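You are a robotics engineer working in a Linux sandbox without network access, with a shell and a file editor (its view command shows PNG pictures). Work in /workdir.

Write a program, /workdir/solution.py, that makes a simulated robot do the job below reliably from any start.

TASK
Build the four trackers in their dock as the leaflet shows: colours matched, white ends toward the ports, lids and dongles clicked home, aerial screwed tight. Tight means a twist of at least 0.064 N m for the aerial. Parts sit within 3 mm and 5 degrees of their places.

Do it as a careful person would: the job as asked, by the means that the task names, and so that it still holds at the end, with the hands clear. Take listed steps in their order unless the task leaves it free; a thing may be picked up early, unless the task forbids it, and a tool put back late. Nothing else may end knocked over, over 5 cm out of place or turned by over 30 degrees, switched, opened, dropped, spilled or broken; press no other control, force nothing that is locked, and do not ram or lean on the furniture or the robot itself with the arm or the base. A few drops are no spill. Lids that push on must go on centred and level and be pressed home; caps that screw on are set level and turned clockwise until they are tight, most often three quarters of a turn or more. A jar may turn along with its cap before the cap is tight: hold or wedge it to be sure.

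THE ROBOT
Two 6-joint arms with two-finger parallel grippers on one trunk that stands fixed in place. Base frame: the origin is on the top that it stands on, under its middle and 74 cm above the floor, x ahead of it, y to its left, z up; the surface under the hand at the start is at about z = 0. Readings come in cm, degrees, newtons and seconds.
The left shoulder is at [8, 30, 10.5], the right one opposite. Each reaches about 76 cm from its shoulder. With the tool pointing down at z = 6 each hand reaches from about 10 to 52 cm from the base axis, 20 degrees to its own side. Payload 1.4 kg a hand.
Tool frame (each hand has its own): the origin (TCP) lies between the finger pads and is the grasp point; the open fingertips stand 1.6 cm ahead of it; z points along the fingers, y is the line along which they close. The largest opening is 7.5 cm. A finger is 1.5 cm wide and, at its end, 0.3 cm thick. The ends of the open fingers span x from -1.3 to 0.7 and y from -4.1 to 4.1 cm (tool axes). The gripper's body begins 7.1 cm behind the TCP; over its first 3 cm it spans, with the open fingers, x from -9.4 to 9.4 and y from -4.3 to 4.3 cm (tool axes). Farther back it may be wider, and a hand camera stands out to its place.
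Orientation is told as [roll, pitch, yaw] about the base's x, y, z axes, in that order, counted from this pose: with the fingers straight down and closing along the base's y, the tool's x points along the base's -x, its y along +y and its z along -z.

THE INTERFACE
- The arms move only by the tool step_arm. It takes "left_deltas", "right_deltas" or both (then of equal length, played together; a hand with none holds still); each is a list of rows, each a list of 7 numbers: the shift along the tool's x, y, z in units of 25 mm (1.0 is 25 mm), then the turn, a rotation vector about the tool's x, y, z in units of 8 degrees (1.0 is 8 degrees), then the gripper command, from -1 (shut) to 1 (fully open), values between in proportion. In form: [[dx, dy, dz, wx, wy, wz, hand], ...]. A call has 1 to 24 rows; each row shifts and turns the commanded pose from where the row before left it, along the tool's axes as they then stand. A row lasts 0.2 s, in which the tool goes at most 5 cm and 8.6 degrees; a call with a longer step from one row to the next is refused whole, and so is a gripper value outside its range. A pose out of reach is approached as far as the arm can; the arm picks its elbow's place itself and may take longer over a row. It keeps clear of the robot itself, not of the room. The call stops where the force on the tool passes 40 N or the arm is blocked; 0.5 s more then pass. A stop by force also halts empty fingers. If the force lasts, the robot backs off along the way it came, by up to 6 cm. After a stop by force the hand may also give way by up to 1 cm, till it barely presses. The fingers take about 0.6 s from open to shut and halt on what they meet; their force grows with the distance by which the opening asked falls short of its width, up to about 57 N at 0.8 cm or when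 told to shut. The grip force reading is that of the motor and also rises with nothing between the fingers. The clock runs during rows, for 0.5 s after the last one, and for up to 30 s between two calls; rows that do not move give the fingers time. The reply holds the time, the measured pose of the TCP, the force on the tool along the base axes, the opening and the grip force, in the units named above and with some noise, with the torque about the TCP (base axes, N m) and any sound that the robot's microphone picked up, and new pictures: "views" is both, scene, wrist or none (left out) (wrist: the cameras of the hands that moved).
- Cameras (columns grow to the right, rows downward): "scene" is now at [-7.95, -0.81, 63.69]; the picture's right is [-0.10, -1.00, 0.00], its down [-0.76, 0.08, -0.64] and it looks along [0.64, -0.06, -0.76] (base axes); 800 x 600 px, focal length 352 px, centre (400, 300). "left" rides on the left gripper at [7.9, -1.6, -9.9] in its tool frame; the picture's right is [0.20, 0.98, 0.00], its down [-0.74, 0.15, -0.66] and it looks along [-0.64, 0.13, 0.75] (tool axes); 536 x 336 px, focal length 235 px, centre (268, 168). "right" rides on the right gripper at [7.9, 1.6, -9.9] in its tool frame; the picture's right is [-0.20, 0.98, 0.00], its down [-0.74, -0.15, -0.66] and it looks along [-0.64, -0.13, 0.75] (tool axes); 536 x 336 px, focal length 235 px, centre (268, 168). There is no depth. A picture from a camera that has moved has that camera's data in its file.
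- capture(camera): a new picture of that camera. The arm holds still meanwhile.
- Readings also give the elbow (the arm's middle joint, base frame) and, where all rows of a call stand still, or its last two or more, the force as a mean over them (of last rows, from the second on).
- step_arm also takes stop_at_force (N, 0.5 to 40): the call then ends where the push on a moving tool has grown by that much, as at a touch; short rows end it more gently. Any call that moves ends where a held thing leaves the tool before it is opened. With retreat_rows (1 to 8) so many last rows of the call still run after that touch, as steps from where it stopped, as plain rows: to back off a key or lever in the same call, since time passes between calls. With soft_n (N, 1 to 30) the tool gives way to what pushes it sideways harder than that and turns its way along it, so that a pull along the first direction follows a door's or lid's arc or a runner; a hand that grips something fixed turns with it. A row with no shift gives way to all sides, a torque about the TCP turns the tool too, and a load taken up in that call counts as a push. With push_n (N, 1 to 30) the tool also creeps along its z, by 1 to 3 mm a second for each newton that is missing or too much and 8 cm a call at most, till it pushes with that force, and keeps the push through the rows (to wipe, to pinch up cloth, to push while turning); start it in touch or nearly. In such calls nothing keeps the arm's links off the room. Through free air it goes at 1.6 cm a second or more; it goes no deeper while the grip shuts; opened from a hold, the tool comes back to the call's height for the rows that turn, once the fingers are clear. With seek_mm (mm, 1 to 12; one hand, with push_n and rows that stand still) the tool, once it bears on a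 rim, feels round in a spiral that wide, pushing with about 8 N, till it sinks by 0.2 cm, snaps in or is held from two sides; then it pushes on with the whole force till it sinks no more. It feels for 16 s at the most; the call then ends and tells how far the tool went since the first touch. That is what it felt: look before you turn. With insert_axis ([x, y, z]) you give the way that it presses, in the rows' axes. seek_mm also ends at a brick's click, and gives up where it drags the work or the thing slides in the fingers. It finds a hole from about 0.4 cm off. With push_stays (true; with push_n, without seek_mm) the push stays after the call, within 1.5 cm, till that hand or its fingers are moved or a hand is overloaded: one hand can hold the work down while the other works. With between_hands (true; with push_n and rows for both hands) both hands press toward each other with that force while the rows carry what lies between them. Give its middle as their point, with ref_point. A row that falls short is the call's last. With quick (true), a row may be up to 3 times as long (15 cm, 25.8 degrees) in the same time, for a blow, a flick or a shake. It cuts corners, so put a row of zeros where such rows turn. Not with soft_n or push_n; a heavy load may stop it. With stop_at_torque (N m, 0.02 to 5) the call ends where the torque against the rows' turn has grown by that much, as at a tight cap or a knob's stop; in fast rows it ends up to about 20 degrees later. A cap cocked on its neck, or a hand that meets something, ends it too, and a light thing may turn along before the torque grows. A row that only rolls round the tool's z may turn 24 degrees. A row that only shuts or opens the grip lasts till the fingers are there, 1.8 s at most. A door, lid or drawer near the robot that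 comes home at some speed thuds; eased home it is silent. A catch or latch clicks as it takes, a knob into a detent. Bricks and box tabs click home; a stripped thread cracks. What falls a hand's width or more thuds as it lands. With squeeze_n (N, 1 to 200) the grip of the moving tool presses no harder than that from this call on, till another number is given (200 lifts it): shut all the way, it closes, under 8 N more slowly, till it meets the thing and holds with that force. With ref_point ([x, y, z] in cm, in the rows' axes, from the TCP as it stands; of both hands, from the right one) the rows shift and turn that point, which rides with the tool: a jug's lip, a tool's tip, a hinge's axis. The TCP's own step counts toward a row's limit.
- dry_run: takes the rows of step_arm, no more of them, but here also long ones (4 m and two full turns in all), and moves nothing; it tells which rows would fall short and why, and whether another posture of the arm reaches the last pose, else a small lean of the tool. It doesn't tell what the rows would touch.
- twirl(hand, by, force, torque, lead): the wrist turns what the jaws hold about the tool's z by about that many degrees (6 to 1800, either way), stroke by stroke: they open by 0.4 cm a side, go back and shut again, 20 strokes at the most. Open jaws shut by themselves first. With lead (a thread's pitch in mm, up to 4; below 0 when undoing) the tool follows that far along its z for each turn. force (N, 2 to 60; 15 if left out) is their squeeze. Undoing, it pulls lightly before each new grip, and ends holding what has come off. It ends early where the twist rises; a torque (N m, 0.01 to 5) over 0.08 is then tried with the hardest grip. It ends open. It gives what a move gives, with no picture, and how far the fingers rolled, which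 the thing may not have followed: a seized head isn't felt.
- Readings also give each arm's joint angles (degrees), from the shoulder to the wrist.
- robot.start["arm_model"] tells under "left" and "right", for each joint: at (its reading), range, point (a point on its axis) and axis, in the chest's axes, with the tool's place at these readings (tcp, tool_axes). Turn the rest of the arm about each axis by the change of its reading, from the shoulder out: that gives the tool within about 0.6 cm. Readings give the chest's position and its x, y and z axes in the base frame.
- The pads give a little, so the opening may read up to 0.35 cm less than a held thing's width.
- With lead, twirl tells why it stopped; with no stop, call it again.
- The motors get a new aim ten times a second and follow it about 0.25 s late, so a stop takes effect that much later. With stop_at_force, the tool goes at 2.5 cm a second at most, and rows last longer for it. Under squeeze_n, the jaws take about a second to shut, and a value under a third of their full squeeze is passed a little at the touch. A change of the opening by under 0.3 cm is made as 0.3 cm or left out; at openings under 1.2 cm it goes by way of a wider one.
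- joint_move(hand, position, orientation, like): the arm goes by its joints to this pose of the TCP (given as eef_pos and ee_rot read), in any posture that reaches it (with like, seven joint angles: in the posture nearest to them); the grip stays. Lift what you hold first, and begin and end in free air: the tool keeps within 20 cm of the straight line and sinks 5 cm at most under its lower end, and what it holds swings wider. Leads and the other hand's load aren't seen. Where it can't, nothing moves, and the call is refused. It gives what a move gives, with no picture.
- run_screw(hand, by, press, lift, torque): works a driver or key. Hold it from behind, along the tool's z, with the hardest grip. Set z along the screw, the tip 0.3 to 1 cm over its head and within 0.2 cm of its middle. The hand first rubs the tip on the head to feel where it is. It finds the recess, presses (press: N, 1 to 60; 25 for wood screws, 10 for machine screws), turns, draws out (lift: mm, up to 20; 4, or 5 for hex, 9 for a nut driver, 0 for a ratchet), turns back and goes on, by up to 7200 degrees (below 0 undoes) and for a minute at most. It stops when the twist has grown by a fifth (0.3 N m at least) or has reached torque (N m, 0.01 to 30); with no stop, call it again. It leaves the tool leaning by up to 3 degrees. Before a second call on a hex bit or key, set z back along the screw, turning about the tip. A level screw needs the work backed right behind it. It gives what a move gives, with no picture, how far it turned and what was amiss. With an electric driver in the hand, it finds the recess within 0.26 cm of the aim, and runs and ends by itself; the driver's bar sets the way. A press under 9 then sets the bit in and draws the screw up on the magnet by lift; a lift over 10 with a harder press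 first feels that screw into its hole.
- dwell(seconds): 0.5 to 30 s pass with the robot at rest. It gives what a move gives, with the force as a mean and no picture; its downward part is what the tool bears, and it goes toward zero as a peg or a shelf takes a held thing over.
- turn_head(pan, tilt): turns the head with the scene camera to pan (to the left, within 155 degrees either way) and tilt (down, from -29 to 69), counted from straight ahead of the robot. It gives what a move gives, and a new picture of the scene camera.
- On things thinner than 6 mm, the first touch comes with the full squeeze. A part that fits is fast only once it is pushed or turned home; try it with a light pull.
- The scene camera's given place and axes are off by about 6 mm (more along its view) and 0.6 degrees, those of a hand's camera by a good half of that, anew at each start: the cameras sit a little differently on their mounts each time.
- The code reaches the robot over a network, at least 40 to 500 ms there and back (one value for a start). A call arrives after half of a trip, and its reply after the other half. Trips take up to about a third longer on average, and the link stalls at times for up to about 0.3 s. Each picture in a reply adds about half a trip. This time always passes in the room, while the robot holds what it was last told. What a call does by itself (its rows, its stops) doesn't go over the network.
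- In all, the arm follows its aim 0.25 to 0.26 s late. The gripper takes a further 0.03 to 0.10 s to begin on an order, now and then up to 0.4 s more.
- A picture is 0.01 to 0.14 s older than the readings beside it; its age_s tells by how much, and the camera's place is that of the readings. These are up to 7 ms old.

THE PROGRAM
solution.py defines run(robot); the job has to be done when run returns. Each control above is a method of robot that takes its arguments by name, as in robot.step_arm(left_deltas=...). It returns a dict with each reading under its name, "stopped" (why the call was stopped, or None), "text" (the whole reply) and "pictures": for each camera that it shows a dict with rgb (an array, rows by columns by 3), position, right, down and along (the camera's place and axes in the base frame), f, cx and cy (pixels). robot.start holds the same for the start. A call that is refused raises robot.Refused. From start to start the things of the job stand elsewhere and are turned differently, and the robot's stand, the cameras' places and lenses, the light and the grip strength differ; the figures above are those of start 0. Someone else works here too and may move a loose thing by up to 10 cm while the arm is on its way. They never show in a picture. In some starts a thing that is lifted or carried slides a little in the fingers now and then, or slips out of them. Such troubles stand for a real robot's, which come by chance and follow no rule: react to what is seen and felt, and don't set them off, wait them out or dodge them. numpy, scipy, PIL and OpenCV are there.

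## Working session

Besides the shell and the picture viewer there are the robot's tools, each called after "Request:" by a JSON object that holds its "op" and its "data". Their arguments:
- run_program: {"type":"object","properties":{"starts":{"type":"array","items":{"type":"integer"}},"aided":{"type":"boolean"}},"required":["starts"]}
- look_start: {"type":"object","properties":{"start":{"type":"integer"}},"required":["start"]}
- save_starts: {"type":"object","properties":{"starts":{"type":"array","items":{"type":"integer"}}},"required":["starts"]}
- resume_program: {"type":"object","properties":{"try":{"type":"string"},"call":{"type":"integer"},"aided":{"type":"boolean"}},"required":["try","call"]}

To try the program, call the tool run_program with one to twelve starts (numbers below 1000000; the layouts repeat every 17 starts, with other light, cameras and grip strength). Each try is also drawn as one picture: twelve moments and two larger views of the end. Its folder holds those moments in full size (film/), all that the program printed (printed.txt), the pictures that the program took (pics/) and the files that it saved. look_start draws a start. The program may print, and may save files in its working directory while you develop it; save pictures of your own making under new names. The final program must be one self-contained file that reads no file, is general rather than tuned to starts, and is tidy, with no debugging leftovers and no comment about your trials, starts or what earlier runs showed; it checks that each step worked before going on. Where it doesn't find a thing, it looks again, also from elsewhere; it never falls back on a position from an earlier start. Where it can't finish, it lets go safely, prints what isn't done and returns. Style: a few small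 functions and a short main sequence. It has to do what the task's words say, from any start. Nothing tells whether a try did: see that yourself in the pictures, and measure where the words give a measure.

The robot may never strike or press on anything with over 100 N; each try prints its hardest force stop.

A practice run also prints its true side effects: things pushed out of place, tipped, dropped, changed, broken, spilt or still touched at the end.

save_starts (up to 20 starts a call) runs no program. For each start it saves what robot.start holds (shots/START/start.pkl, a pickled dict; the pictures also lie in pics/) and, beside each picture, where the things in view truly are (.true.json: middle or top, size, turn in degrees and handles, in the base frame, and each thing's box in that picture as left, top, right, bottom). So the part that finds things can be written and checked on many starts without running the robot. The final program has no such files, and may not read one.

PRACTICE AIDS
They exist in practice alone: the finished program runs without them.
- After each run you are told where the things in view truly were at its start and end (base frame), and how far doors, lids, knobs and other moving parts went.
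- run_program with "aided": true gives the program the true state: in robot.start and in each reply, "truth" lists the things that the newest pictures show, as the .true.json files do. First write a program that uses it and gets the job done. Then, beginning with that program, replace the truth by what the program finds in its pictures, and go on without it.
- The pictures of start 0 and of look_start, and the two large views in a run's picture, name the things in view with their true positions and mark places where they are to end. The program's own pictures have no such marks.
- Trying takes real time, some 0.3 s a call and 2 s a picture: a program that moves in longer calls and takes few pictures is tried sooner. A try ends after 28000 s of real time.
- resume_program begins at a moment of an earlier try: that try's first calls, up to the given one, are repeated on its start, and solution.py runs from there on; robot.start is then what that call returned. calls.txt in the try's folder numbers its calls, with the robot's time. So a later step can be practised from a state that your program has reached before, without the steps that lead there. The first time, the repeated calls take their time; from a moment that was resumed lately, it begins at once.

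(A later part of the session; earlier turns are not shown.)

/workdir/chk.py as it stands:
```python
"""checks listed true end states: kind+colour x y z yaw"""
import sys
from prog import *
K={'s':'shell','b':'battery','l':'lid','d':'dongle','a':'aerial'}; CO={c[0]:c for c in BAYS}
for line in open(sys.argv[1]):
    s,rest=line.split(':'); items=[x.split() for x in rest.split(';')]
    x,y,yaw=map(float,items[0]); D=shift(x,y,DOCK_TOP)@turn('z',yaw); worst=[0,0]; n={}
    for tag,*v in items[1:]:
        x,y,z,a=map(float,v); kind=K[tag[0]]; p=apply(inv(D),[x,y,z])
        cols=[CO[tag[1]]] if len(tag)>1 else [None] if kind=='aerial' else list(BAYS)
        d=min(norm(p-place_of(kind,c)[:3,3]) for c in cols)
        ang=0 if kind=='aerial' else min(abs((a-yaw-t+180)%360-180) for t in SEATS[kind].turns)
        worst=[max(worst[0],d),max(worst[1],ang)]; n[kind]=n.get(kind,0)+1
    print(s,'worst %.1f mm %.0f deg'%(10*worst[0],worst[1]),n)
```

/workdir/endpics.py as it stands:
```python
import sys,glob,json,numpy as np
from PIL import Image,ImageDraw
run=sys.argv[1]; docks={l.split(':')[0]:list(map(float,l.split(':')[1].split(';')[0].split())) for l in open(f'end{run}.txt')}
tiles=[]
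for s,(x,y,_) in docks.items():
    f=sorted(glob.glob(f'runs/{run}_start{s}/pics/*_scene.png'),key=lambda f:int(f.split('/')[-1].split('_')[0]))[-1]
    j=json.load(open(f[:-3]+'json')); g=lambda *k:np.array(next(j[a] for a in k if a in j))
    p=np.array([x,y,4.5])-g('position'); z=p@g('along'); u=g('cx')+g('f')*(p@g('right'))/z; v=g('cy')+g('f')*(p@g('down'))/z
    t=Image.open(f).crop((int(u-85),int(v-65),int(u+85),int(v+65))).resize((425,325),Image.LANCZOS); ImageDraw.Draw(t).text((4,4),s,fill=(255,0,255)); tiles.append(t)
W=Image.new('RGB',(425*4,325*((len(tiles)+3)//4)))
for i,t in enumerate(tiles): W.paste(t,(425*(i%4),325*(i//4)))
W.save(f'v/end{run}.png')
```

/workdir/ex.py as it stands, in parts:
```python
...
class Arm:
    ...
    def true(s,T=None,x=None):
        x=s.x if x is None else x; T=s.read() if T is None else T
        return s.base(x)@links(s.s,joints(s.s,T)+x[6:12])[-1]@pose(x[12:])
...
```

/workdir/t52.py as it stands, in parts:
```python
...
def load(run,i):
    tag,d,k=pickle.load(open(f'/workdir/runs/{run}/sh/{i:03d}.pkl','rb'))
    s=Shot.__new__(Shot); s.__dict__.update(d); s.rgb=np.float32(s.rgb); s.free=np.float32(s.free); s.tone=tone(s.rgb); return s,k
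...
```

View /workdir/v/end087.png

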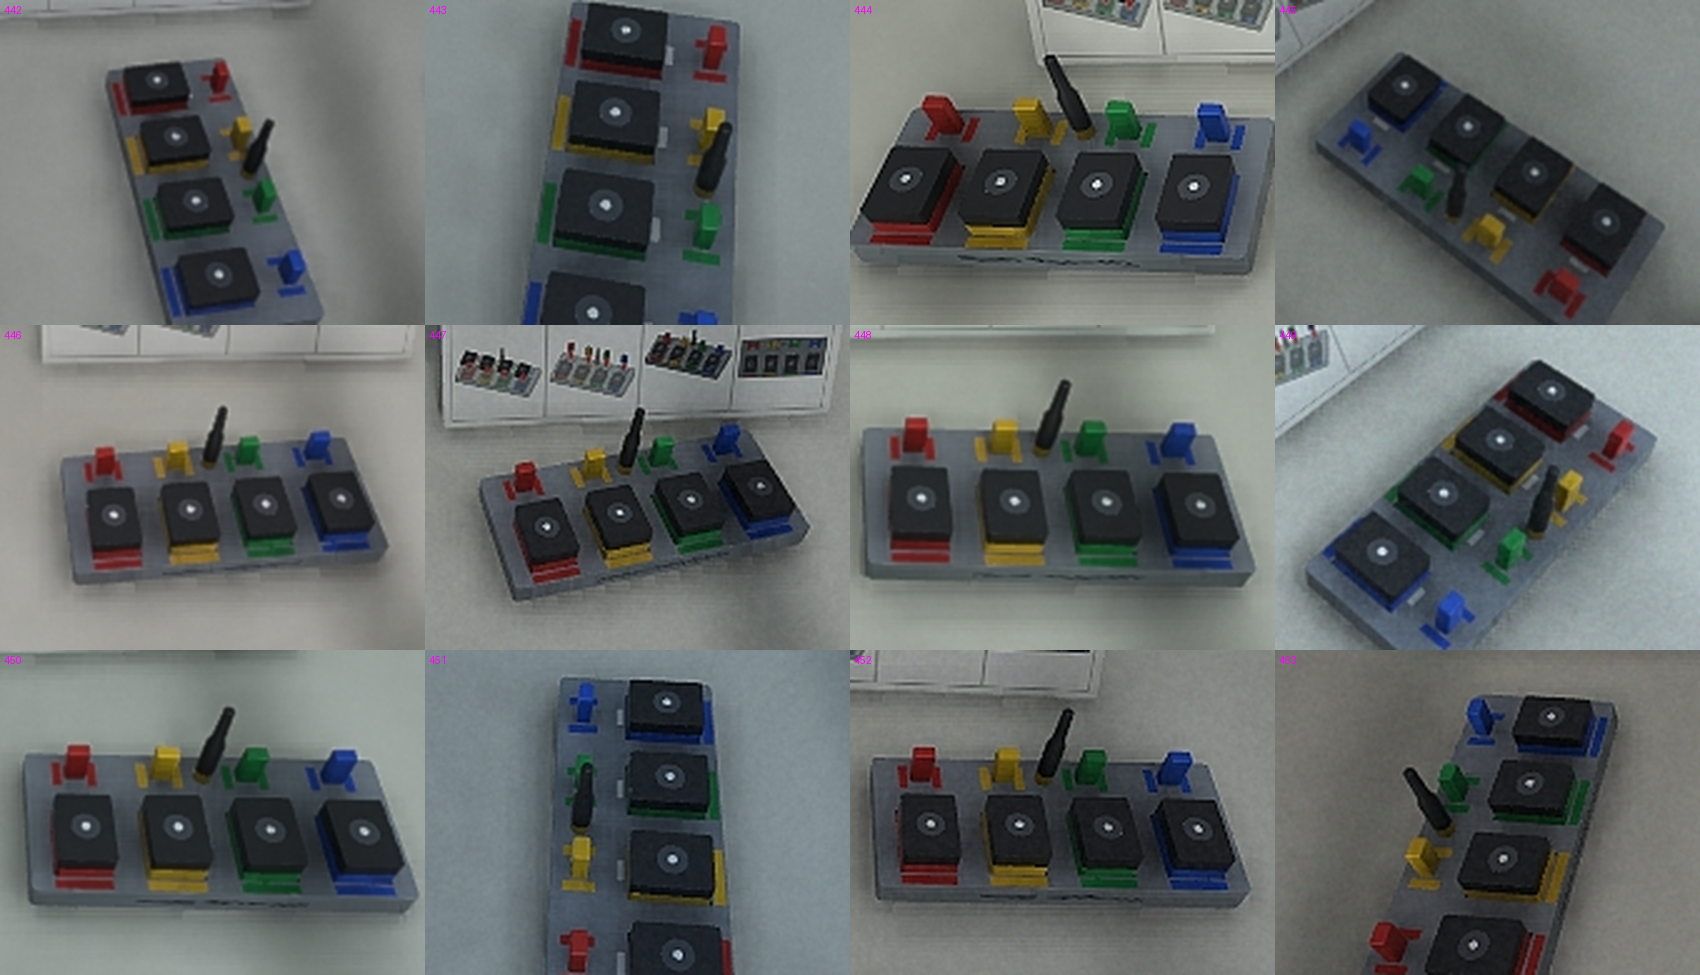

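Request:
{"op": "run_program", "data": {"starts": [454,455,456,457,458,460,465,466,472,473,474,475], "aided": false}}

```text
start 454: the program ran to its end; ended at 1481 s after 479 calls; force stops 0; side effects: none; picture: runs/088_start454/film.png
truly, at the start (base frame, cm): charging dock middle [31.1, -27.0, 1.8], turned -174.0 degrees; red tracker shell middle [53.0, 12.7, 1.0], turned -105.0 degrees; battery middle [8.9, -8.3, 0.8], turned 38.0 degrees; yellow tracker shell middle [19.5, 24.1, 1.0], turned 75.0 degrees; battery middle [41.2, 13.6, 0.8], turned 133.0 degrees; green tracker shell middle [38.2, 3.6, 1.0], turned 39.0 degrees; battery middle [35.6, 27.1, 0.8], turned -50.0 degrees; blue tracker shell middle [26.8, -2.9, 1.0], turned -118.0 degrees; battery middle [36.6, -14.5, 0.8], turned -147.0 degrees; tracker lid middle [14.7, -42.8, 0.7], turned -163.0 degrees; red dongle middle [21.5, -61.1, 0.6], turned 39.0 degrees; tracker lid middle [22.6, -51.4, 0.7], turned -101.0 degrees; yellow dongle middle [37.6, -39.0, 0.6], turned 157.0 degrees; tracker lid middle [44.5, -43.2, 0.7], turned -52.0 degrees; green dongle middle [22.3, -44.3, 0.6], turned -2.0 degrees; tracker lid middle [61.4, -56.3, 0.7], turned 87.0 degrees
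truly, at the end (base frame, cm): charging dock middle [31.1, -27.0, 1.8], turned -174.0 degrees; red tracker shell middle [41.3, -23.7, 3.0], turned -174.0 degrees; battery middle [27.3, -25.1, 3.8], turned -174.0 degrees; yellow tracker shell middle [34.4, -24.4, 3.0], turned -174.0 degrees; battery middle [34.3, -24.2, 3.8], turned -174.0 degrees; green tracker shell middle [27.4, -25.3, 3.0], turned -174.0 degrees; battery middle [41.2, -23.6, 3.8], turned -174.0 degrees; blue tracker shell middle [20.4, -26.0, 3.0], turned -174.0 degrees; battery middle [20.3, -25.8, 3.8], turned -174.0 degrees; tracker lid middle [27.4, -25.3, 4.3], turned -174.0 degrees; red dongle middle [42.0, -30.2, 3.8], turned -173.0 degrees; tracker lid middle [34.4, -24.4, 4.3], turned 6.0 degrees; yellow dongle middle [35.1, -31.0, 3.8], turned -174.0 degrees; tracker lid middle [20.4, -26.0, 4.3], turned 6.0 degrees; green dongle middle [28.1, -31.8, 3.8], turned -173.0 degrees; tracker lid middle [41.3, -23.7, 4.3], turned -174.0 degrees
All four trackers are built.

start 455: the program ran to its end; ended at 2147 s after 655 calls; force stops 0; side effects: none; picture: runs/088_start455/film.png
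truly, at the start (base frame, cm): charging dock middle [17.9, -14.5, 1.8], turned -180.0 degrees; red tracker shell middle [25.7, -3.4, 1.0], turned -92.0 degrees; battery middle [46.8, 16.3, 0.8], turned 40.0 degrees; yellow tracker shell middle [47.4, 27.9, 1.0], turned 61.0 degrees; battery middle [25.6, 11.3, 0.8], turned 93.0 degrees; green tracker shell middle [14.2, 14.2, 1.0], turned 98.0 degrees; battery middle [29.0, 4.1, 0.8], turned 167.0 degrees; blue tracker shell middle [52.1, 8.6, 1.0], turned 91.0 degrees; battery middle [43.6, -15.2, 0.8], turned -89.0 degrees; tracker lid middle [47.5, -62.3, 0.7], turned 58.0 degrees; red dongle middle [44.2, -29.0, 0.6], turned -83.0 degrees; tracker lid middle [31.5, -31.3, 0.7], turned -177.0 degrees; yellow dongle middle [24.6, -58.0, 0.6], turned -120.0 degrees; tracker lid middle [45.0, -21.7, 0.7], turned -81.0 degrees; green dongle middle [47.9, -48.4, 0.6], turned 117.0 degrees; tracker lid middle [32.0, -47.0, 0.7], turned -65.0 degrees
truly, at the end (base frame, cm): charging dock middle [18.1, -12.3, 1.8], turned -177.0 degrees; red tracker shell middle [28.4, -9.4, 3.0], turned -177.0 degrees; yellow tracker shell middle [21.4, -9.9, 3.0], turned -177.0 degrees; green tracker shell middle [14.4, -10.3, 3.0], turned -177.0 degrees; blue tracker shell middle [7.5, -10.7, 3.0], turned -177.0 degrees; tracker lid middle [28.4, -9.4, 4.3], turned -177.0 degrees; red dongle middle [28.8, -16.1, 3.8], turned 3.0 degrees; tracker lid middle [7.5, -10.7, 4.3], turned -177.0 degrees; yellow dongle middle [21.8, -16.5, 3.8], turned 3.0 degrees; tracker lid middle [21.4, -9.9, 4.3], turned 3.0 degrees; green dongle middle [14.8, -16.9, 3.8], turned 3.0 degrees; tracker lid middle [14.4, -10.3, 4.3], turned 3.0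 degrees; blue dongle middle [7.7, -17.3, 3.9], turned -177.0 degrees; aerial middle [18.3, -16.7, 6.9], turned -86.0 degrees; leaflet middle [62.0, -22.4, 13.3], turned -89.0 degrees
Trying again: it has slipped from the fingers.
Trying again: it is not under the hand.
Trying again: it does not go in.
All four trackers are built.

start 456: the program ran to its end; ended at 1441 s after 432 calls; force stops 0; side effects: none; picture: runs/088_start456/film.png
truly, at the start (base frame, cm): charging dock middle [39.0, -14.9, 1.8], turned -101.0 degrees; red tracker shell middle [35.1, 25.1, 1.0], turned 82.0 degrees; battery middle [30.4, 8.7, 0.8], turned 149.0 degrees; yellow tracker shell middle [9.2, 10.6, 1.0], turned 155.0 degrees; battery middle [18.8, -8.8, 0.8], turned 143.0 degrees; green tracker shell middle [39.4, 10.0, 1.0], turned 121.0 degrees; battery middle [47.8, 10.0, 0.8], turned 67.0 degrees; blue tracker shell middle [21.4, 0.0, 1.0], turned -88.0 degrees; battery middle [10.5, 3.6, 0.8], turned 100.0 degrees; tracker lid middle [50.8, -58.4, 0.7], turned 18.0 degrees; red dongle middle [37.3, -41.1, 0.6], turned 173.0 degrees; tracker lid middle [21.7, -21.0, 0.7], turned 150.0 degrees; yellow dongle middle [42.2, -47.7, 0.6], turned -13.0 degrees; tracker lid middle [42.7, -40.3, 0.7], turned -172.0 degrees; tracker lid middle [41.2, -70.0, 0.7], turned 21.0 degrees; blue dongle middle [28.6, -44.7, 0.6], turned 8.0 degrees
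truly, at the end (base frame, cm): charging dock middle [39.0, -14.9, 1.8], turned -101.0 degrees; red tracker shell middle [38.8, -4.2, 3.0], turned -101.0 degrees; yellow tracker shell middle [37.5, -11.0, 3.0], turned -101.0 degrees; green tracker shell middle [36.2, -18.0, 3.0], turned -101.0 degrees; battery middle [38.6, -4.2, 3.8], turned -101.0 degrees; blue tracker shell middle [34.8, -24.8, 3.0], turned -101.0 degrees; tracker lid middle [38.8, -4.2, 4.3], turned 79.0 degrees; red dongle middle [45.3, -5.4, 3.8], turned -101.0 degrees; tracker lid middle [36.2, -18.0, 4.3], turned -101.0 degrees; yellow dongle middle [44.0, -12.3, 3.8], turned -101.0 degrees; tracker lid middle [34.8, -24.8, 4.3], turned 79.0 degrees; green dongle middle [42.6, -19.2, 3.8], turned 79.0 degrees; tracker lid middle [37.5, -11.0, 4.3], turned 79.0 degrees; blue dongle middle [41.3, -26.0, 3.8], turned 79.0 degrees; aerial middle [43.3, -15.7, 6.9], turned 78.0 degrees; leaflet middle [61.6, -20.0, 13.3], turned -90.0 degrees
Trying again: it has slipped from the fingers.
All four trackers are built.

start 457: the program ran to its end; ended at 1275 s after 437 calls; force stops 0; side effects: none; picture: runs/088_start457/film.png
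truly, at the start (base frame, cm): charging dock middle [22.5, -23.9, 1.8], turned 107.0 degrees; red tracker shell middle [44.6, -11.3, 1.0], turned -87.0 degrees; battery middle [44.4, 26.4, 0.8], turned 120.0 degrees; yellow tracker shell middle [15.5, -0.8, 1.0], turned 111.0 degrees; battery middle [40.1, 8.6, 0.8], turned -136.0 degrees; green tracker shell middle [18.0, 9.5, 1.0], turned 53.0 degrees; battery middle [44.6, -1.8, 0.8], turned -153.0 degrees; blue tracker shell middle [31.6, 24.4, 1.0], turned 96.0 degrees; battery middle [28.1, 13.2, 0.8], turned 7.0 degrees; tracker lid middle [38.3, -25.3, 0.7], turned -87.0 degrees; red dongle middle [50.9, -66.5, 0.6], turned 175.0 degrees; tracker lid middle [40.2, -67.2, 0.7], turned 171.0 degrees; yellow dongle middle [43.6, -35.6, 0.6], turned -129.0 degrees; tracker lid middle [38.1, -43.2, 0.7], turned 99.0 degrees; green dongle middle [52.5, -52.9, 0.6], turned 12.0 degrees; tracker lid middle [37.5, -51.8, 0.7], turned -160.0 degrees
truly, at the end (base frame, cm): charging dock middle [22.5, -23.9, 1.8], turned 107.0 degrees; red tracker shell middle [27.6, -33.3, 3.0], turned 107.0 degrees; battery middle [21.7, -13.2, 3.8], turned 107.0 degrees; yellow tracker shell middle [25.6, -26.7, 3.0], turned 107.0 degrees; battery middle [27.8, -33.2, 3.8], turned 107.0 degrees; green tracker shell middle [23.6, -19.9, 3.0], turned 107.0 degrees; battery middle [25.8, -26.6, 3.8], turned 107.0 degrees; blue tracker shell middle [21.5, -13.2, 3.0], turned 107.0 degrees; battery middle [23.8, -19.9, 3.8], turned 107.0 degrees; tracker lid middle [27.6, -33.3, 4.3], turned -73.0 degrees; red dongle middle [21.3, -35.2, 3.8], turned -73.0 degrees; tracker lid middle [21.5, -13.2, 4.3], turned -73.0 degrees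; yellow dongle middle [19.3, -28.5, 3.8], turned -73.0 degrees; tracker lid middle [23.6, -19.9, 4.3], turned -73.0 degrees; green dongle middle [17.3, -21.8, 3.8], turned -73.0 degrees; tracker lid middle [25.6, -26.7, 4.3], turned -73.0 degrees
All four trackers are built.

start 458: the program ran to its end; ended at 1190 s after 422 calls; force stops 0; side effects: none; picture: runs/088_start458/film.png
truly, at the start (base frame, cm): charging dock middle [33.0, -20.0, 1.8], turned -90.0 degrees; red tracker shell middle [52.2, 11.3, 1.0], turned 7.0 degrees; battery middle [39.0, 1.1, 0.8], turned 153.0 degrees; yellow tracker shell middle [30.9, 5.3, 1.0], turned 152.0 degrees; battery middle [19.6, 21.5, 0.8], turned 121.0 degrees; green tracker shell middle [44.8, -17.1, 1.0], turned -122.0 degrees; battery middle [36.4, 13.3, 0.8], turned -54.0 degrees; blue tracker shell middle [20.2, -16.8, 1.0], turned -51.0 degrees; battery middle [47.3, -5.4, 0.8], turned -78.0 degrees; tracker lid middle [45.9, -33.1, 0.7], turned -133.0 degrees; red dongle middle [21.1, -30.4, 0.6], turned -63.0 degrees; tracker lid middle [61.4, -49.9, 0.7], turned 7.0 degrees; yellow dongle middle [39.8, -46.8, 0.6], turned 10.0 degrees; tracker lid middle [21.3, -38.0, 0.7], turned 172.0 degrees; green dongle middle [12.9, -52.5, 0.6], turned 80.0 degrees; tracker lid middle [31.2, -45.9, 0.7], turned -158.0 degrees
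truly, at the end (base frame, cm): charging dock middle [33.0, -20.0, 1.8], turned -90.0 degrees; red tracker shell middle [30.8, -9.5, 3.0], turned -90.0 degrees; battery middle [30.6, -30.4, 3.8], turned -90.0 degrees; yellow tracker shell middle [30.7, -16.6, 3.0], turned -90.0 degrees; battery middle [30.6, -16.6, 3.8], turned -90.0 degrees; green tracker shell middle [30.8, -23.5, 3.0], turned -90.0 degrees; battery middle [30.7, -9.5, 3.8], turned -91.0 degrees; blue tracker shell middle [30.7, -30.5, 3.0], turned -90.0 degrees; battery middle [30.6, -23.5, 3.8], turned -90.0 degrees; tracker lid middle [30.7, -30.5, 4.3], turned 89.0 degrees; red dongle middle [37.4, -9.5, 3.8], turned -90.0 degrees; tracker lid middle [30.8, -9.5, 4.3], turned 89.0 degrees; yellow dongle middle [37.4, -16.5, 3.8], turned 90.0 degrees; tracker lid middle [30.7, -16.6, 4.3], turned -90.0 degrees; green dongle middle [37.4, -23.6, 3.8], turned 90.0 degrees; tracker lid middle [30.8, -23.5, 4.3], turned 90.0 degrees
All four trackers are built.

start 460: the program ran to its end; ended at 1271 s after 383 calls; force stops 0; side effects: none; picture: runs/088_start460/film.png
truly, at the start (base frame, cm): charging dock middle [22.2, -8.9, 1.8], turned 170.0 degrees; red tracker shell middle [54.4, 41.6, 1.0], turned -157.0 degrees; battery middle [34.2, 36.0, 0.8], turned -62.0 degrees; yellow tracker shell middle [19.8, 27.1, 1.0], turned -114.0 degrees; battery middle [20.9, 18.6, 0.8], turned -157.0 degrees; green tracker shell middle [12.2, 6.7, 1.0], turned 64.0 degrees; battery middle [26.2, 11.5, 0.8], turned 133.0 degrees; blue tracker shell middle [35.7, 5.6, 1.0], turned -55.0 degrees; battery middle [33.9, 27.1, 0.8], turned -3.0 degrees; tracker lid middle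 [44.8, -6.9, 0.7], turned 114.0 degrees; red dongle middle [45.7, -22.6, 0.6], turned 63.0 degrees; tracker lid middle [22.7, -29.9, 0.7], turned 110.0 degrees; yellow dongle middle [49.7, -34.8, 0.6], turned -80.0 degrees; tracker lid middle [43.4, -15.4, 0.7], turned -45.0 degrees; green dongle middle [47.4, -29.6, 0.6], turned -100.0 degrees; tracker lid middle [60.2, -29.1, 0.7], turned 122.0 degrees
truly, at the end (base frame, cm): charging dock middle [22.2, -9.0, 1.8], turned 170.0 degrees; red tracker shell middle [32.9, -8.6, 3.0], turned 170.0 degrees; battery middle [26.0, -7.3, 3.8], turned 170.0 degrees; yellow tracker shell middle [26.0, -7.4, 3.0], turned 170.0 degrees; battery middle [33.0, -8.5, 3.8], turned 170.0 degrees; green tracker shell middle [19.2, -6.3, 3.0], turned 170.0 degrees; blue tracker shell middle [12.3, -5.1, 3.0], turned 170.0 degrees; tracker lid middle [19.2, -6.3, 4.3], turned -10.0 degrees; red dongle middle [31.8, -15.1, 3.8], turned 170.0 degrees; tracker lid middle [26.0, -7.4, 4.3], turned 170.0 degrees; yellow dongle middle [24.9, -13.9, 3.8], turned -10.0 degrees; tracker lid middle [12.3, -5.1, 4.3], turned -10.0 degrees; green dongle middle [18.0, -12.7, 3.8], turned -10.0 degrees; tracker lid middle [32.9, -8.6, 4.3], turned 170.0 degrees; blue dongle middle [11.1, -11.5, 3.8], turned -10.0 degrees; aerial middle [21.5, -13.3, 6.9], turned -97.0 degrees
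All four trackers are built.

start 465: the program ran to its end; ended at 1720 s after 541 calls; force stops 0; side effects: none; picture: runs/088_start465/film.png
truly, at the start (base frame, cm): charging dock middle [32.5, -21.6, 1.8], turned -92.0 degrees; red tracker shell middle [19.3, -26.5, 1.0], turned 9.0 degrees; battery middle [21.4, -11.5, 0.8], turned 46.0 degrees; yellow tracker shell middle [30.8, 32.0, 1.0], turned -11.0 degrees; battery middle [16.8, 1.8, 0.8], turned -45.0 degrees; green tracker shell middle [48.2, 13.5, 1.0], turned -180.0 degrees; battery middle [31.9, 7.8, 0.8], turned -115.0 degrees; blue tracker shell middle [41.2, 1.6, 1.0], turned -102.0 degrees; battery middle [36.3, 15.8, 0.8], turned -67.0 degrees; tracker lid middle [33.9, -49.5, 0.7], turned 10.0 degrees; red dongle middle [31.4, -40.4, 0.6], turned 136.0 degrees; tracker lid middle [17.8, -42.9, 0.7], turned 82.0 degrees; yellow dongle middle [47.2, -24.5, 0.6], turned 76.0 degrees; tracker lid middle [46.3, -13.9, 0.7], turned -38.0 degrees; green dongle middle [50.8, -48.8, 0.6], turned 97.0 degrees; tracker lid middle [43.1, -41.6, 0.7], turned -39.0 degrees
truly, at the end (base frame, cm): charging dock middle [32.5, -21.6, 1.8], turned -92.0 degrees; red tracker shell middle [30.6, -11.1, 3.0], turned -92.0 degrees; yellow tracker shell middle [30.3, -18.1, 3.0], turned -92.0 degrees; battery middle [30.0, -25.0, 3.8], turned -92.0 degrees; green tracker shell middle [30.2, -25.0, 3.0], turned -92.0 degrees; battery middle [30.1, -18.0, 3.8], turned -91.0 degrees; blue tracker shell middle [30.0, -32.0, 3.0], turned -92.0 degrees; battery middle [30.5, -11.1, 3.8], turned -92.0 degrees; tracker lid middle [30.2, -25.0, 4.3], turned -92.0 degrees; red dongle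 middle [37.2, -11.2, 3.8], turned 88.0 degrees; tracker lid middle [30.0, -32.0, 4.3], turned 88.0 degrees; yellow dongle middle [37.0, -18.2, 3.8], turned 88.0 degrees; tracker lid middle [30.6, -11.1, 4.3], turned 88.0 degrees; green dongle middle [36.8, -25.2, 3.8], turned -93.0 degrees; tracker lid middle [30.3, -18.1, 4.3], turned 88.0 degrees; blue dongle middle [36.6, -32.2, 3.8], turned 88.0 degrees
Trying again: it has slipped from the fingers.
Trying again: it has slipped from the fingers.
All four trackers are built.

start 466: the program ran to its end; ended at 1257 s after 448 calls; force stops 0; side effects: none; picture: runs/088_start466/film.png
truly, at the start (base frame, cm): charging dock middle [31.2, -10.2, 1.8], turned 137.0 degrees; red tracker shell middle [-4.4, 11.1, 1.0], turned -16.0 degrees; battery middle [12.4, 4.6, 0.8], turned -175.0 degrees; yellow tracker shell middle [32.6, -30.1, 1.0], turned 62.0 degrees; battery middle [6.3, 11.8, 0.8], turned -157.0 degrees; green tracker shell middle [19.9, 18.1, 1.0], turned -126.0 degrees; battery middle [-1.5, -9.1, 0.8], turned -32.0 degrees; blue tracker shell middle [13.5, -19.3, 1.0], turned -139.0 degrees; battery middle [45.2, -5.5, 0.8], turned -73.0 degrees; tracker lid middle [48.6, -34.4, 0.7], turned -48.0 degrees; red dongle middle [47.2, -20.7, 0.6], turned -134.0 degrees; tracker lid middle [38.2, -46.1, 0.7], turned -114.0 degrees; yellow dongle middle [65.1, -25.3, 0.6], turned 102.0 degrees; tracker lid middle [31.5, 7.3, 0.7], turned -132.0 degrees; green dongle middle [28.9, -37.8, 0.6], turned -162.0 degrees; tracker lid middle [54.8, -17.8, 0.7], turned 43.0 degrees
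truly, at the end (base frame, cm): charging dock middle [31.2, -10.2, 1.8], turned 137.0 degrees; red tracker shell middle [40.3, -15.9, 3.0], turned 137.0 degrees; battery middle [25.3, -1.2, 3.8], turned 137.0 degrees; yellow tracker shell middle [35.2, -11.1, 3.0], turned 137.0 degrees; green tracker shell middle [30.2, -6.2, 3.0], turned 137.0 degrees; blue tracker shell middle [25.1, -1.4, 3.0], turned 137.0 degrees; tracker lid middle [35.2, -11.1, 4.3], turned 136.0 degrees; red dongle middle [35.7, -20.6, 3.8], turned -43.0 degrees; tracker lid middle [25.1, -1.4, 4.3], turned -43.0 degrees; yellow dongle middle [30.7, -15.8, 3.9], turned -44.0 degrees; tracker lid middle [30.2, -6.2, 4.3], turned -44.0 degrees; green dongle middle [25.6, -11.0, 3.8], turned 136.0 degrees; tracker lid middle [40.3, -15.9, 4.3], turned -43.0 degrees; blue dongle middle [20.5, -6.2, 3.8], turned -44.0 degrees; aerial middle [28.1, -13.4, 6.9], turned 2.0 degrees; leaflet middle [51.8, 7.3, 13.3], turned -45.0 degrees
All four trackers are built.

start 472: the program ran to its end; ended at 1570 s after 510 calls; force stops 0; side effects: none; picture: runs/088_start472/film.png
truly, at the start (base frame, cm): charging dock middle [17.9, -14.5, 1.8], turned -180.0 degrees; red tracker shell middle [25.7, -3.4, 1.0], turned -92.0 degrees; battery middle [46.8, 16.3, 0.8], turned 40.0 degrees; yellow tracker shell middle [47.4, 27.9, 1.0], turned 61.0 degrees; battery middle [25.6, 11.3, 0.8], turned 93.0 degrees; green tracker shell middle [14.2, 14.2, 1.0], turned 98.0 degrees; battery middle [29.0, 4.1, 0.8], turned 167.0 degrees; blue tracker shell middle [52.1, 8.6, 1.0], turned 91.0 degrees; battery middle [43.6, -15.2, 0.8], turned -89.0 degrees; tracker lid middle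 [47.5, -62.3, 0.7], turned 58.0 degrees; red dongle middle [44.2, -29.0, 0.6], turned -83.0 degrees; tracker lid middle [31.5, -31.3, 0.7], turned -177.0 degrees; yellow dongle middle [24.6, -58.0, 0.6], turned -120.0 degrees; tracker lid middle [45.0, -21.7, 0.7], turned -81.0 degrees; green dongle middle [47.9, -48.4, 0.6], turned 117.0 degrees; tracker lid middle [32.0, -47.0, 0.7], turned -65.0 degrees
truly, at the end (base frame, cm): charging dock middle [18.1, -12.7, 1.8], turned -177.0 degrees; red tracker shell middle [28.4, -10.1, 3.0], turned -177.0 degrees; battery middle [28.4, -9.9, 3.8], turned -178.0 degrees; yellow tracker shell middle [21.5, -10.4, 3.0], turned -177.0 degrees; battery middle [21.4, -10.2, 3.8], turned -177.0 degrees; green tracker shell middle [14.5, -10.7, 3.0], turned -177.0 degrees; battery middle [7.5, -10.8, 3.8], turned -177.0 degrees; blue tracker shell middle [7.5, -11.0, 3.0], turned -177.0 degrees; battery middle [14.4, -10.5, 3.8], turned -178.0 degrees; tracker lid middle [28.4, -10.1, 4.3], turned -177.0 degrees; red dongle middle [28.8, -16.7, 3.8], turned 2.0 degrees; tracker lid middle [14.5, -10.7, 4.3], turned -178.0 degrees; yellow dongle middle [21.8, -16.9, 3.8], turned 2.0 degrees; tracker lid middle [21.5, -10.4, 4.3], turned 3.0 degrees; green dongle middle [14.8, -17.2, 3.8], turned 2.0 degrees; tracker lid middle [7.5, -11.0, 4.3], turned 3.0 degrees
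Trying again: it has slipped from the fingers.
All four trackers are built.

start 473: the program ran to its end; ended at 1445 s after 483 calls; force stops 0; side effects: none; picture: runs/088_start473/film.png
truly, at the start (base frame, cm): charging dock middle [39.0, -14.9, 1.8], turned -101.0 degrees; red tracker shell middle [35.1, 25.1, 1.0], turned 82.0 degrees; battery middle [30.4, 8.7, 0.8], turned 149.0 degrees; yellow tracker shell middle [9.2, 10.6, 1.0], turned 155.0 degrees; battery middle [18.8, -8.8, 0.8], turned 143.0 degrees; green tracker shell middle [39.4, 10.0, 1.0], turned 121.0 degrees; battery middle [47.8, 10.0, 0.8], turned 67.0 degrees; blue tracker shell middle [21.4, 0.0, 1.0], turned -88.0 degrees; battery middle [10.5, 3.6, 0.8], turned 100.0 degrees; tracker lid middle [50.8, -58.4, 0.7], turned 18.0 degrees; red dongle middle [37.3, -41.1, 0.6], turned 173.0 degrees; tracker lid middle [21.7, -21.0, 0.7], turned 150.0 degrees; yellow dongle middle [42.2, -47.7, 0.6], turned -13.0 degrees; tracker lid middle [42.7, -40.3, 0.7], turned -172.0 degrees; tracker lid middle [41.2, -70.0, 0.7], turned 21.0 degrees; blue dongle middle [28.6, -44.7, 0.6], turned 8.0 degrees
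truly, at the end (base frame, cm): charging dock middle [39.0, -14.9, 1.8], turned -101.0 degrees; red tracker shell middle [38.8, -4.2, 3.0], turned -101.0 degrees; battery middle [37.4, -11.0, 3.8], turned -101.0 degrees; yellow tracker shell middle [37.5, -11.1, 3.0], turned -101.0 degrees; green tracker shell middle [36.2, -18.0, 3.0], turned -101.0 degrees; battery middle [38.7, -4.2, 3.8], turned -101.0 degrees; blue tracker shell middle [34.9, -24.8, 3.0], turned -101.0 degrees; tracker lid middle [38.8, -4.2, 4.3], turned 79.0 degrees; red dongle middle [45.3, -5.4, 3.8], turned -100.0 degrees; tracker lid middle [36.2, -18.0, 4.3], turned -101.0 degrees; yellow dongle middle [44.0, -12.3, 3.8], turned -101.0 degrees; tracker lid middle [34.9, -24.8, 4.3], turned 79.0 degrees; green dongle middle [42.6, -19.2, 3.8], turned 80.0 degrees; tracker lid middle [37.5, -11.1, 4.3], turned 79.0 degrees; blue dongle middle [41.3, -26.1, 3.8], turned 79.0 degrees; aerial middle [43.3, -15.7, 6.9], turned 79.0 degrees
Trying again: it has slipped from the fingers.
All four trackers are built.

start 474: the program ran to its end; ended at 1528 s after 441 calls; force stops 0; side effects: none; picture: runs/088_start474/film.png
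truly, at the start (base frame, cm): charging dock middle [22.5, -23.9, 1.8], turned 107.0 degrees; red tracker shell middle [44.6, -11.3, 1.0], turned -87.0 degrees; battery middle [44.4, 26.4, 0.8], turned 120.0 degrees; yellow tracker shell middle [15.5, -0.8, 1.0], turned 111.0 degrees; battery middle [40.1, 8.6, 0.8], turned -136.0 degrees; green tracker shell middle [18.0, 9.5, 1.0], turned 53.0 degrees; battery middle [44.6, -1.8, 0.8], turned -153.0 degrees; blue tracker shell middle [31.6, 24.4, 1.0], turned 96.0 degrees; battery middle [28.1, 13.2, 0.8], turned 7.0 degrees; tracker lid middle [38.3, -25.3, 0.7], turned -87.0 degrees; red dongle middle [50.9, -66.5, 0.6], turned 175.0 degrees; tracker lid middle [40.2, -67.2, 0.7], turned 171.0 degrees; yellow dongle middle [43.6, -35.6, 0.6], turned -129.0 degrees; tracker lid middle [38.1, -43.2, 0.7], turned 99.0 degrees; green dongle middle [52.5, -52.9, 0.6], turned 12.0 degrees; tracker lid middle [37.5, -51.8, 0.7], turned -160.0 degrees
truly, at the end (base frame, cm): charging dock middle [22.5, -23.9, 1.8], turned 107.0 degrees; red tracker shell middle [27.5, -33.3, 3.0], turned 107.0 degrees; battery middle [21.7, -13.2, 3.8], turned 107.0 degrees; yellow tracker shell middle [25.5, -26.6, 3.0], turned 107.0 degrees; battery middle [27.7, -33.3, 3.8], turned 107.0 degrees; green tracker shell middle [23.6, -19.9, 3.0], turned 107.0 degrees; battery middle [25.7, -26.6, 3.8], turned 107.0 degrees; blue tracker shell middle [21.6, -13.2, 3.0], turned 107.0 degrees; battery middle [23.7, -19.9, 3.8], turned 107.0 degrees; tracker lid middle [25.5, -26.6, 4.3], turned -74.0 degrees; red dongle middle [21.3, -35.2, 3.8], turned -74.0 degrees; tracker lid middle [21.6, -13.2, 4.3], turned -74.0 degrees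; yellow dongle middle [19.3, -28.5, 3.8], turned -74.0 degrees; tracker lid middle [27.5, -33.3, 4.3], turned 106.0 degrees; green dongle middle [17.3, -21.8, 3.8], turned 106.0 degrees; tracker lid middle [23.6, -19.9, 4.3], turned -74.0 degrees
All four trackers are built.

start 475: the program ran to its end; ended at 1191 s after 399 calls; force stops 0; side effects: none; picture: runs/088_start475/film.png
truly, at the start (base frame, cm): charging dock middle [33.0, -20.0, 1.8], turned -90.0 degrees; red tracker shell middle [52.2, 11.3, 1.0], turned 7.0 degrees; battery middle [39.0, 1.1, 0.8], turned 153.0 degrees; yellow tracker shell middle [30.9, 5.3, 1.0], turned 152.0 degrees; battery middle [19.6, 21.5, 0.8], turned 121.0 degrees; green tracker shell middle [44.8, -17.1, 1.0], turned -122.0 degrees; battery middle [36.4, 13.3, 0.8], turned -54.0 degrees; blue tracker shell middle [20.2, -16.8, 1.0], turned -51.0 degrees; battery middle [47.3, -5.4, 0.8], turned -78.0 degrees; tracker lid middle [45.9, -33.1, 0.7], turned -133.0 degrees; red dongle middle [21.1, -30.4, 0.6], turned -63.0 degrees; tracker lid middle [61.4, -49.9, 0.7], turned 7.0 degrees; yellow dongle middle [39.8, -46.8, 0.6], turned 10.0 degrees; tracker lid middle [21.3, -38.0, 0.7], turned 172.0 degrees; green dongle middle [12.9, -52.5, 0.6], turned 80.0 degrees; tracker lid middle [31.2, -45.9, 0.7], turned -158.0 degrees
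truly, at the end (base frame, cm): charging dock middle [33.0, -20.0, 1.8], turned -90.0 degrees; red tracker shell middle [30.8, -9.5, 3.0], turned -90.0 degrees; battery middle [30.6, -30.4, 3.8], turned -90.0 degrees; yellow tracker shell middle [30.7, -16.6, 3.0], turned -90.0 degrees; battery middle [30.5, -16.5, 3.8], turned -90.0 degrees; green tracker shell middle [30.7, -23.5, 3.0], turned -90.0 degrees; battery middle [30.6, -9.5, 3.8], turned -90.0 degrees; blue tracker shell middle [30.8, -30.5, 3.0], turned -90.0 degrees; battery middle [30.5, -23.6, 3.8], turned -90.0 degrees; tracker lid middle [30.8, -30.5, 4.3], turned 90.0 degrees; red dongle middle [37.4, -9.5, 3.8], turned -90.0 degrees; tracker lid middle [30.8, -9.5, 4.3], turned 90.0 degrees; yellow dongle middle [37.4, -16.5, 3.8], turned 90.0 degrees; tracker lid middle [30.7, -23.5, 4.3], turned 90.0 degrees; green dongle middle [37.4, -23.5, 3.8], turned 90.0 degrees; tracker lid middle [30.7, -16.6, 4.3], turned -90.0 degrees
All four trackers are built.
```

```bash
cd /workdir && cat > end088.txt <<'E'
454:31.1 -27 -174;sr 41.3 -23.7 3 -174;b 27.3 -25.1 3.8 -174;sy 34.4 -24.4 3 -174;b 34.3 -24.2 3.8 -174;sg 27.4 -25.3 3 -174;b 41.2 -23.6 3.8 -174;sb 20.4 -26 3 -174;b 20.3 -25.8 3.8 -174;l 27.4 -25.3 4.3 -174;dr 42 -30.2 3.8 -173;l 34.4 -24.4 4.3 6;dy 35.1 -31 3.8 -174;l 20.4 -26 4.3 6;dg 28.1 -31.8 3.8 -173;l 41.3 -23.7 4.3 -174
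455:18.1 -12.3 -177;sr 28.4 -9.4 3 -177;sy 21.4 -9.9 3 -177;sg 14.4 -10.3 3 -177;sb 7.5 -10.7 3 -177;l 28.4 -9.4 4.3 -177;dr 28.8 -16.1 3.8 3;l 7.5 -10.7 4.3 -177;dy 21.8 -16.5 3.8 3;l 21.4 -9.9 4.3 3;dg 14.8 -16.9 3.8 3;l 14.4 -10.3 4.3 3;db 7.7 -17.3 3.9 -177;a 18.3 -16.7 6.9 -86
456:39 -14.9 -101;sr 38.8 -4.2 3 -101;sy 37.5 -11 3 -101;sg 36.2 -18 3 -101;b 38.6 -4.2 3.8 -101;sb 34.8 -24.8 3 -101;l 38.8 -4.2 4.3 79;dr 45.3 -5.4 3.8 -101;l 36.2 -18 4.3 -101;dy 44 -12.3 3.8 -101;l 34.8 -24.8 4.3 79;dg 42.6 -19.2 3.8 79;l 37.5 -11 4.3 79;db 41.3 -26 3.8 79;a 43.3 -15.7 6.9 78
457:22.5 -23.9 107;sr 27.6 -33.3 3 107;b 21.7 -13.2 3.8 107;sy 25.6 -26.7 3 107;b 27.8 -33.2 3.8 107;sg 23.6 -19.9 3 107;b 25.8 -26.6 3.8 107;sb 21.5 -13.2 3 107;b 23.8 -19.9 3.8 107;l 27.6 -33.3 4.3 -73;dr 21.3 -35.2 3.8 -73;l 21.5 -13.2 4.3 -73;dy 19.3 -28.5 3.8 -73;l 23.6 -19.9 4.3 -73;dg 17.3 -21.8 3.8 -73;l 25.6 -26.7 4.3 -73
458:33 -20 -90;sr 30.8 -9.5 3 -90;b 30.6 -30.4 3.8 -90;sy 30.7 -16.6 3 -90;b 30.6 -16.6 3.8 -90;sg 30.8 -23.5 3 -90;b 30.7 -9.5 3.8 -91;sb 30.7 -30.5 3 -90;b 30.6 -23.5 3.8 -90;l 30.7 -30.5 4.3 89;dr 37.4 -9.5 3.8 -90;l 30.8 -9.5 4.3 89;dy 37.4 -16.5 3.8 90;l 30.7 -16.6 4.3 -90;dg 37.4 -23.6 3.8 90;l 30.8 -23.5 4.3 90
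460:22.2 -9 170;sr 32.9 -8.6 3 170;b 26 -7.3 3.8 170;sy 26 -7.4 3 170;b 33 -8.5 3.8 170;sg 19.2 -6.3 3 170;sb 12.3 -5.1 3 170;l 19.2 -6.3 4.3 -10;dr 31.8 -15.1 3.8 170;l 26 -7.4 4.3 170;dy 24.9 -13.9 3.8 -10;l 12.3 -5.1 4.3 -10;dg 18 -12.7 3.8 -10;l 32.9 -8.6 4.3 170;db 11.1 -11.5 3.8 -10;a 21.5 -13.3 6.9 -97
465:32.5 -21.6 -92;sr 30.6 -11.1 3 -92;sy 30.3 -18.1 3 -92;b 30 -25 3.8 -92;sg 30.2 -25 3 -92;b 30.1 -18 3.8 -91;sb 30 -32 3 -92;b 30.5 -11.1 3.8 -92;l 30.2 -25 4.3 -92;dr 37.2 -11.2 3.8 88;l 30 -32 4.3 88;dy 37 -18.2 3.8 88;l 30.6 -11.1 4.3 88;dg 36.8 -25.2 3.8 -93;l 30.3 -18.1 4.3 88;db 36.6 -32.2 3.8 88
466:31.2 -10.2 137;sr 40.3 -15.9 3 137;b 25.3 -1.2 3.8 137;sy 35.2 -11.1 3 137;sg 30.2 -6.2 3 137;sb 25.1 -1.4 3 137;l 35.2 -11.1 4.3 136;dr 35.7 -20.6 3.8 -43;l 25.1 -1.4 4.3 -43;dy 30.7 -15.8 3.9 -44;l 30.2 -6.2 4.3 -44;dg 25.6 -11 3.8 136;l 40.3 -15.9 4.3 -43;db 20.5 -6.2 3.8 -44;a 28.1 -13.4 6.9 2
472:18.1 -12.7 -177;sr 28.4 -10.1 3 -177;b 28.4 -9.9 3.8 -178;sy 21.5 -10.4 3 -177;b 21.4 -10.2 3.8 -177;sg 14.5 -10.7 3 -177;b 7.5 -10.8 3.8 -177;sb 7.5 -11 3 -177;b 14.4 -10.5 3.8 -178;l 28.4 -10.1 4.3 -177;dr 28.8 -16.7 3.8 2;l 14.5 -10.7 4.3 -178;dy 21.8 -16.9 3.8 2;l 21.5 -10.4 4.3 3;dg 14.8 -17.2 3.8 2;l 7.5 -11 4.3 3
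473:39 -14.9 -101;sr 38.8 -4.2 3 -101;b 37.4 -11 3.8 -101;sy 37.5 -11.1 3 -101;sg 36.2 -18 3 -101;b 38.7 -4.2 3.8 -101;sb 34.9 -24.8 3 -101;l 38.8 -4.2 4.3 79;dr 45.3 -5.4 3.8 -100;l 36.2 -18 4.3 -101;dy 44 -12.3 3.8 -101;l 34.9 -24.8 4.3 79;dg 42.6 -19.2 3.8 80;l 37.5 -11.1 4.3 79;db 41.3 -26.1 3.8 79;a 43.3 -15.7 6.9 79
474:22.5 -23.9 107;sr 27.5 -33.3 3 107;b 21.7 -13.2 3.8 107;sy 25.5 -26.6 3 107;b 27.7 -33.3 3.8 107;sg 23.6 -19.9 3 107;b 25.7 -26.6 3.8 107;sb 21.6 -13.2 3 107;b 23.7 -19.9 3.8 107;l 25.5 -26.6 4.3 -74;dr 21.3 -35.2 3.8 -74;l 21.6 -13.2 4.3 -74;dy 19.3 -28.5 3.8 -74;l 27.5 -33.3 4.3 106;dg 17.3 -21.8 3.8 106;l 23.6 -19.9 4.3 -74
475:33 -20 -90;sr 30.8 -9.5 3 -90;b 30.6 -30.4 3.8 -90;sy 30.7 -16.6 3 -90;b 30.5 -16.5 3.8 -90;sg 30.7 -23.5 3 -90;b 30.6 -9.5 3.8 -90;sb 30.8 -30.5 3 -90;b 30.5 -23.6 3.8 -90;l 30.8 -30.5 4.3 90;dr 37.4 -9.5 3.8 -90;l 30.8 -9.5 4.3 90;dy 37.4 -16.5 3.8 90;l 30.7 -23.5 4.3 90;dg 37.4 -23.5 3.8 90;l 30.7 -16.6 4.3 -90
E
export OMP_NUM_THREADS=1; python chk.py end088.txt; python endpics.py 088; cat runs/087_start4*/printed.txt runs/088_start4*/printed.txt | sort | uniq -c; grep -l "slipped" runs/08[78]_start4*/printed.txt | wc -l; grep -l "Trying" runs/08[78]_start4*/printed.txt | wc -l
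python - <<'E'
import json,glob
for s in (1010,1027,1044,7):
    for f in glob.glob(f'/workdir/shots/{s}/pics/*scene.true.json'):
        t=json.load(open(f)); t=t if isinstance(t,list) else t.get('things',t)
        print(s,s%17,[x for x in t if 'leaflet' in str(x)][:1])
E
cmp prog.py solution.py && echo same; grep -n -E "open\(|truth|pickle|import " solution.py
```

```text
454 worst 1.6 mm 1 deg {'shell': 4, 'battery': 4, 'lid': 4, 'dongle': 3}
455 worst 2.0 mm 0 deg {'shell': 4, 'lid': 4, 'dongle': 4, 'aerial': 1}
456 worst 1.3 mm 0 deg {'shell': 4, 'battery': 1, 'lid': 4, 'dongle': 4, 'aerial': 1}
457 worst 1.4 mm 0 deg {'shell': 4, 'battery': 4, 'lid': 4, 'dongle': 3}
458 worst 1.7 mm 1 deg {'shell': 4, 'battery': 4, 'lid': 4, 'dongle': 3}
460 worst 1.5 mm 0 deg {'shell': 4, 'battery': 2, 'lid': 4, 'dongle': 4, 'aerial': 1}
465 worst 1.8 mm 1 deg {'shell': 4, 'battery': 3, 'lid': 4, 'dongle': 4}
466 worst 2.1 mm 1 deg {'shell': 4, 'battery': 1, 'lid': 4, 'dongle': 4, 'aerial': 1}
472 worst 1.9 mm 1 deg {'shell': 4, 'battery': 4, 'lid': 4, 'dongle': 3}
473 worst 1.3 mm 1 deg {'shell': 4, 'battery': 2, 'lid': 4, 'dongle': 4, 'aerial': 1}
474 worst 2.0 mm 1 deg {'shell': 4, 'battery': 4, 'lid': 4, 'dongle': 3}
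475 worst 1.7 mm 0 deg {'shell': 4, 'battery': 4, 'lid': 4, 'dongle': 3}
     24 All four trackers are built.
      6 Trying again: it does not go in.
     10 Trying again: it has slipped from the fingers.
      4 Trying again: it is not under the hand.
      1 Trying again: the fingers did not close on it.
      1 Trying again: the right arm stopped: out of reach.
8
11
1010 7 []
1027 7 []
1044 7 []
7 7 []
same
5:from collections import namedtuple
6:from copy import copy
7:from itertools import product
9:import cv2
10:import numpy as np
11:from scipy.spatial.transform import Rotation
```

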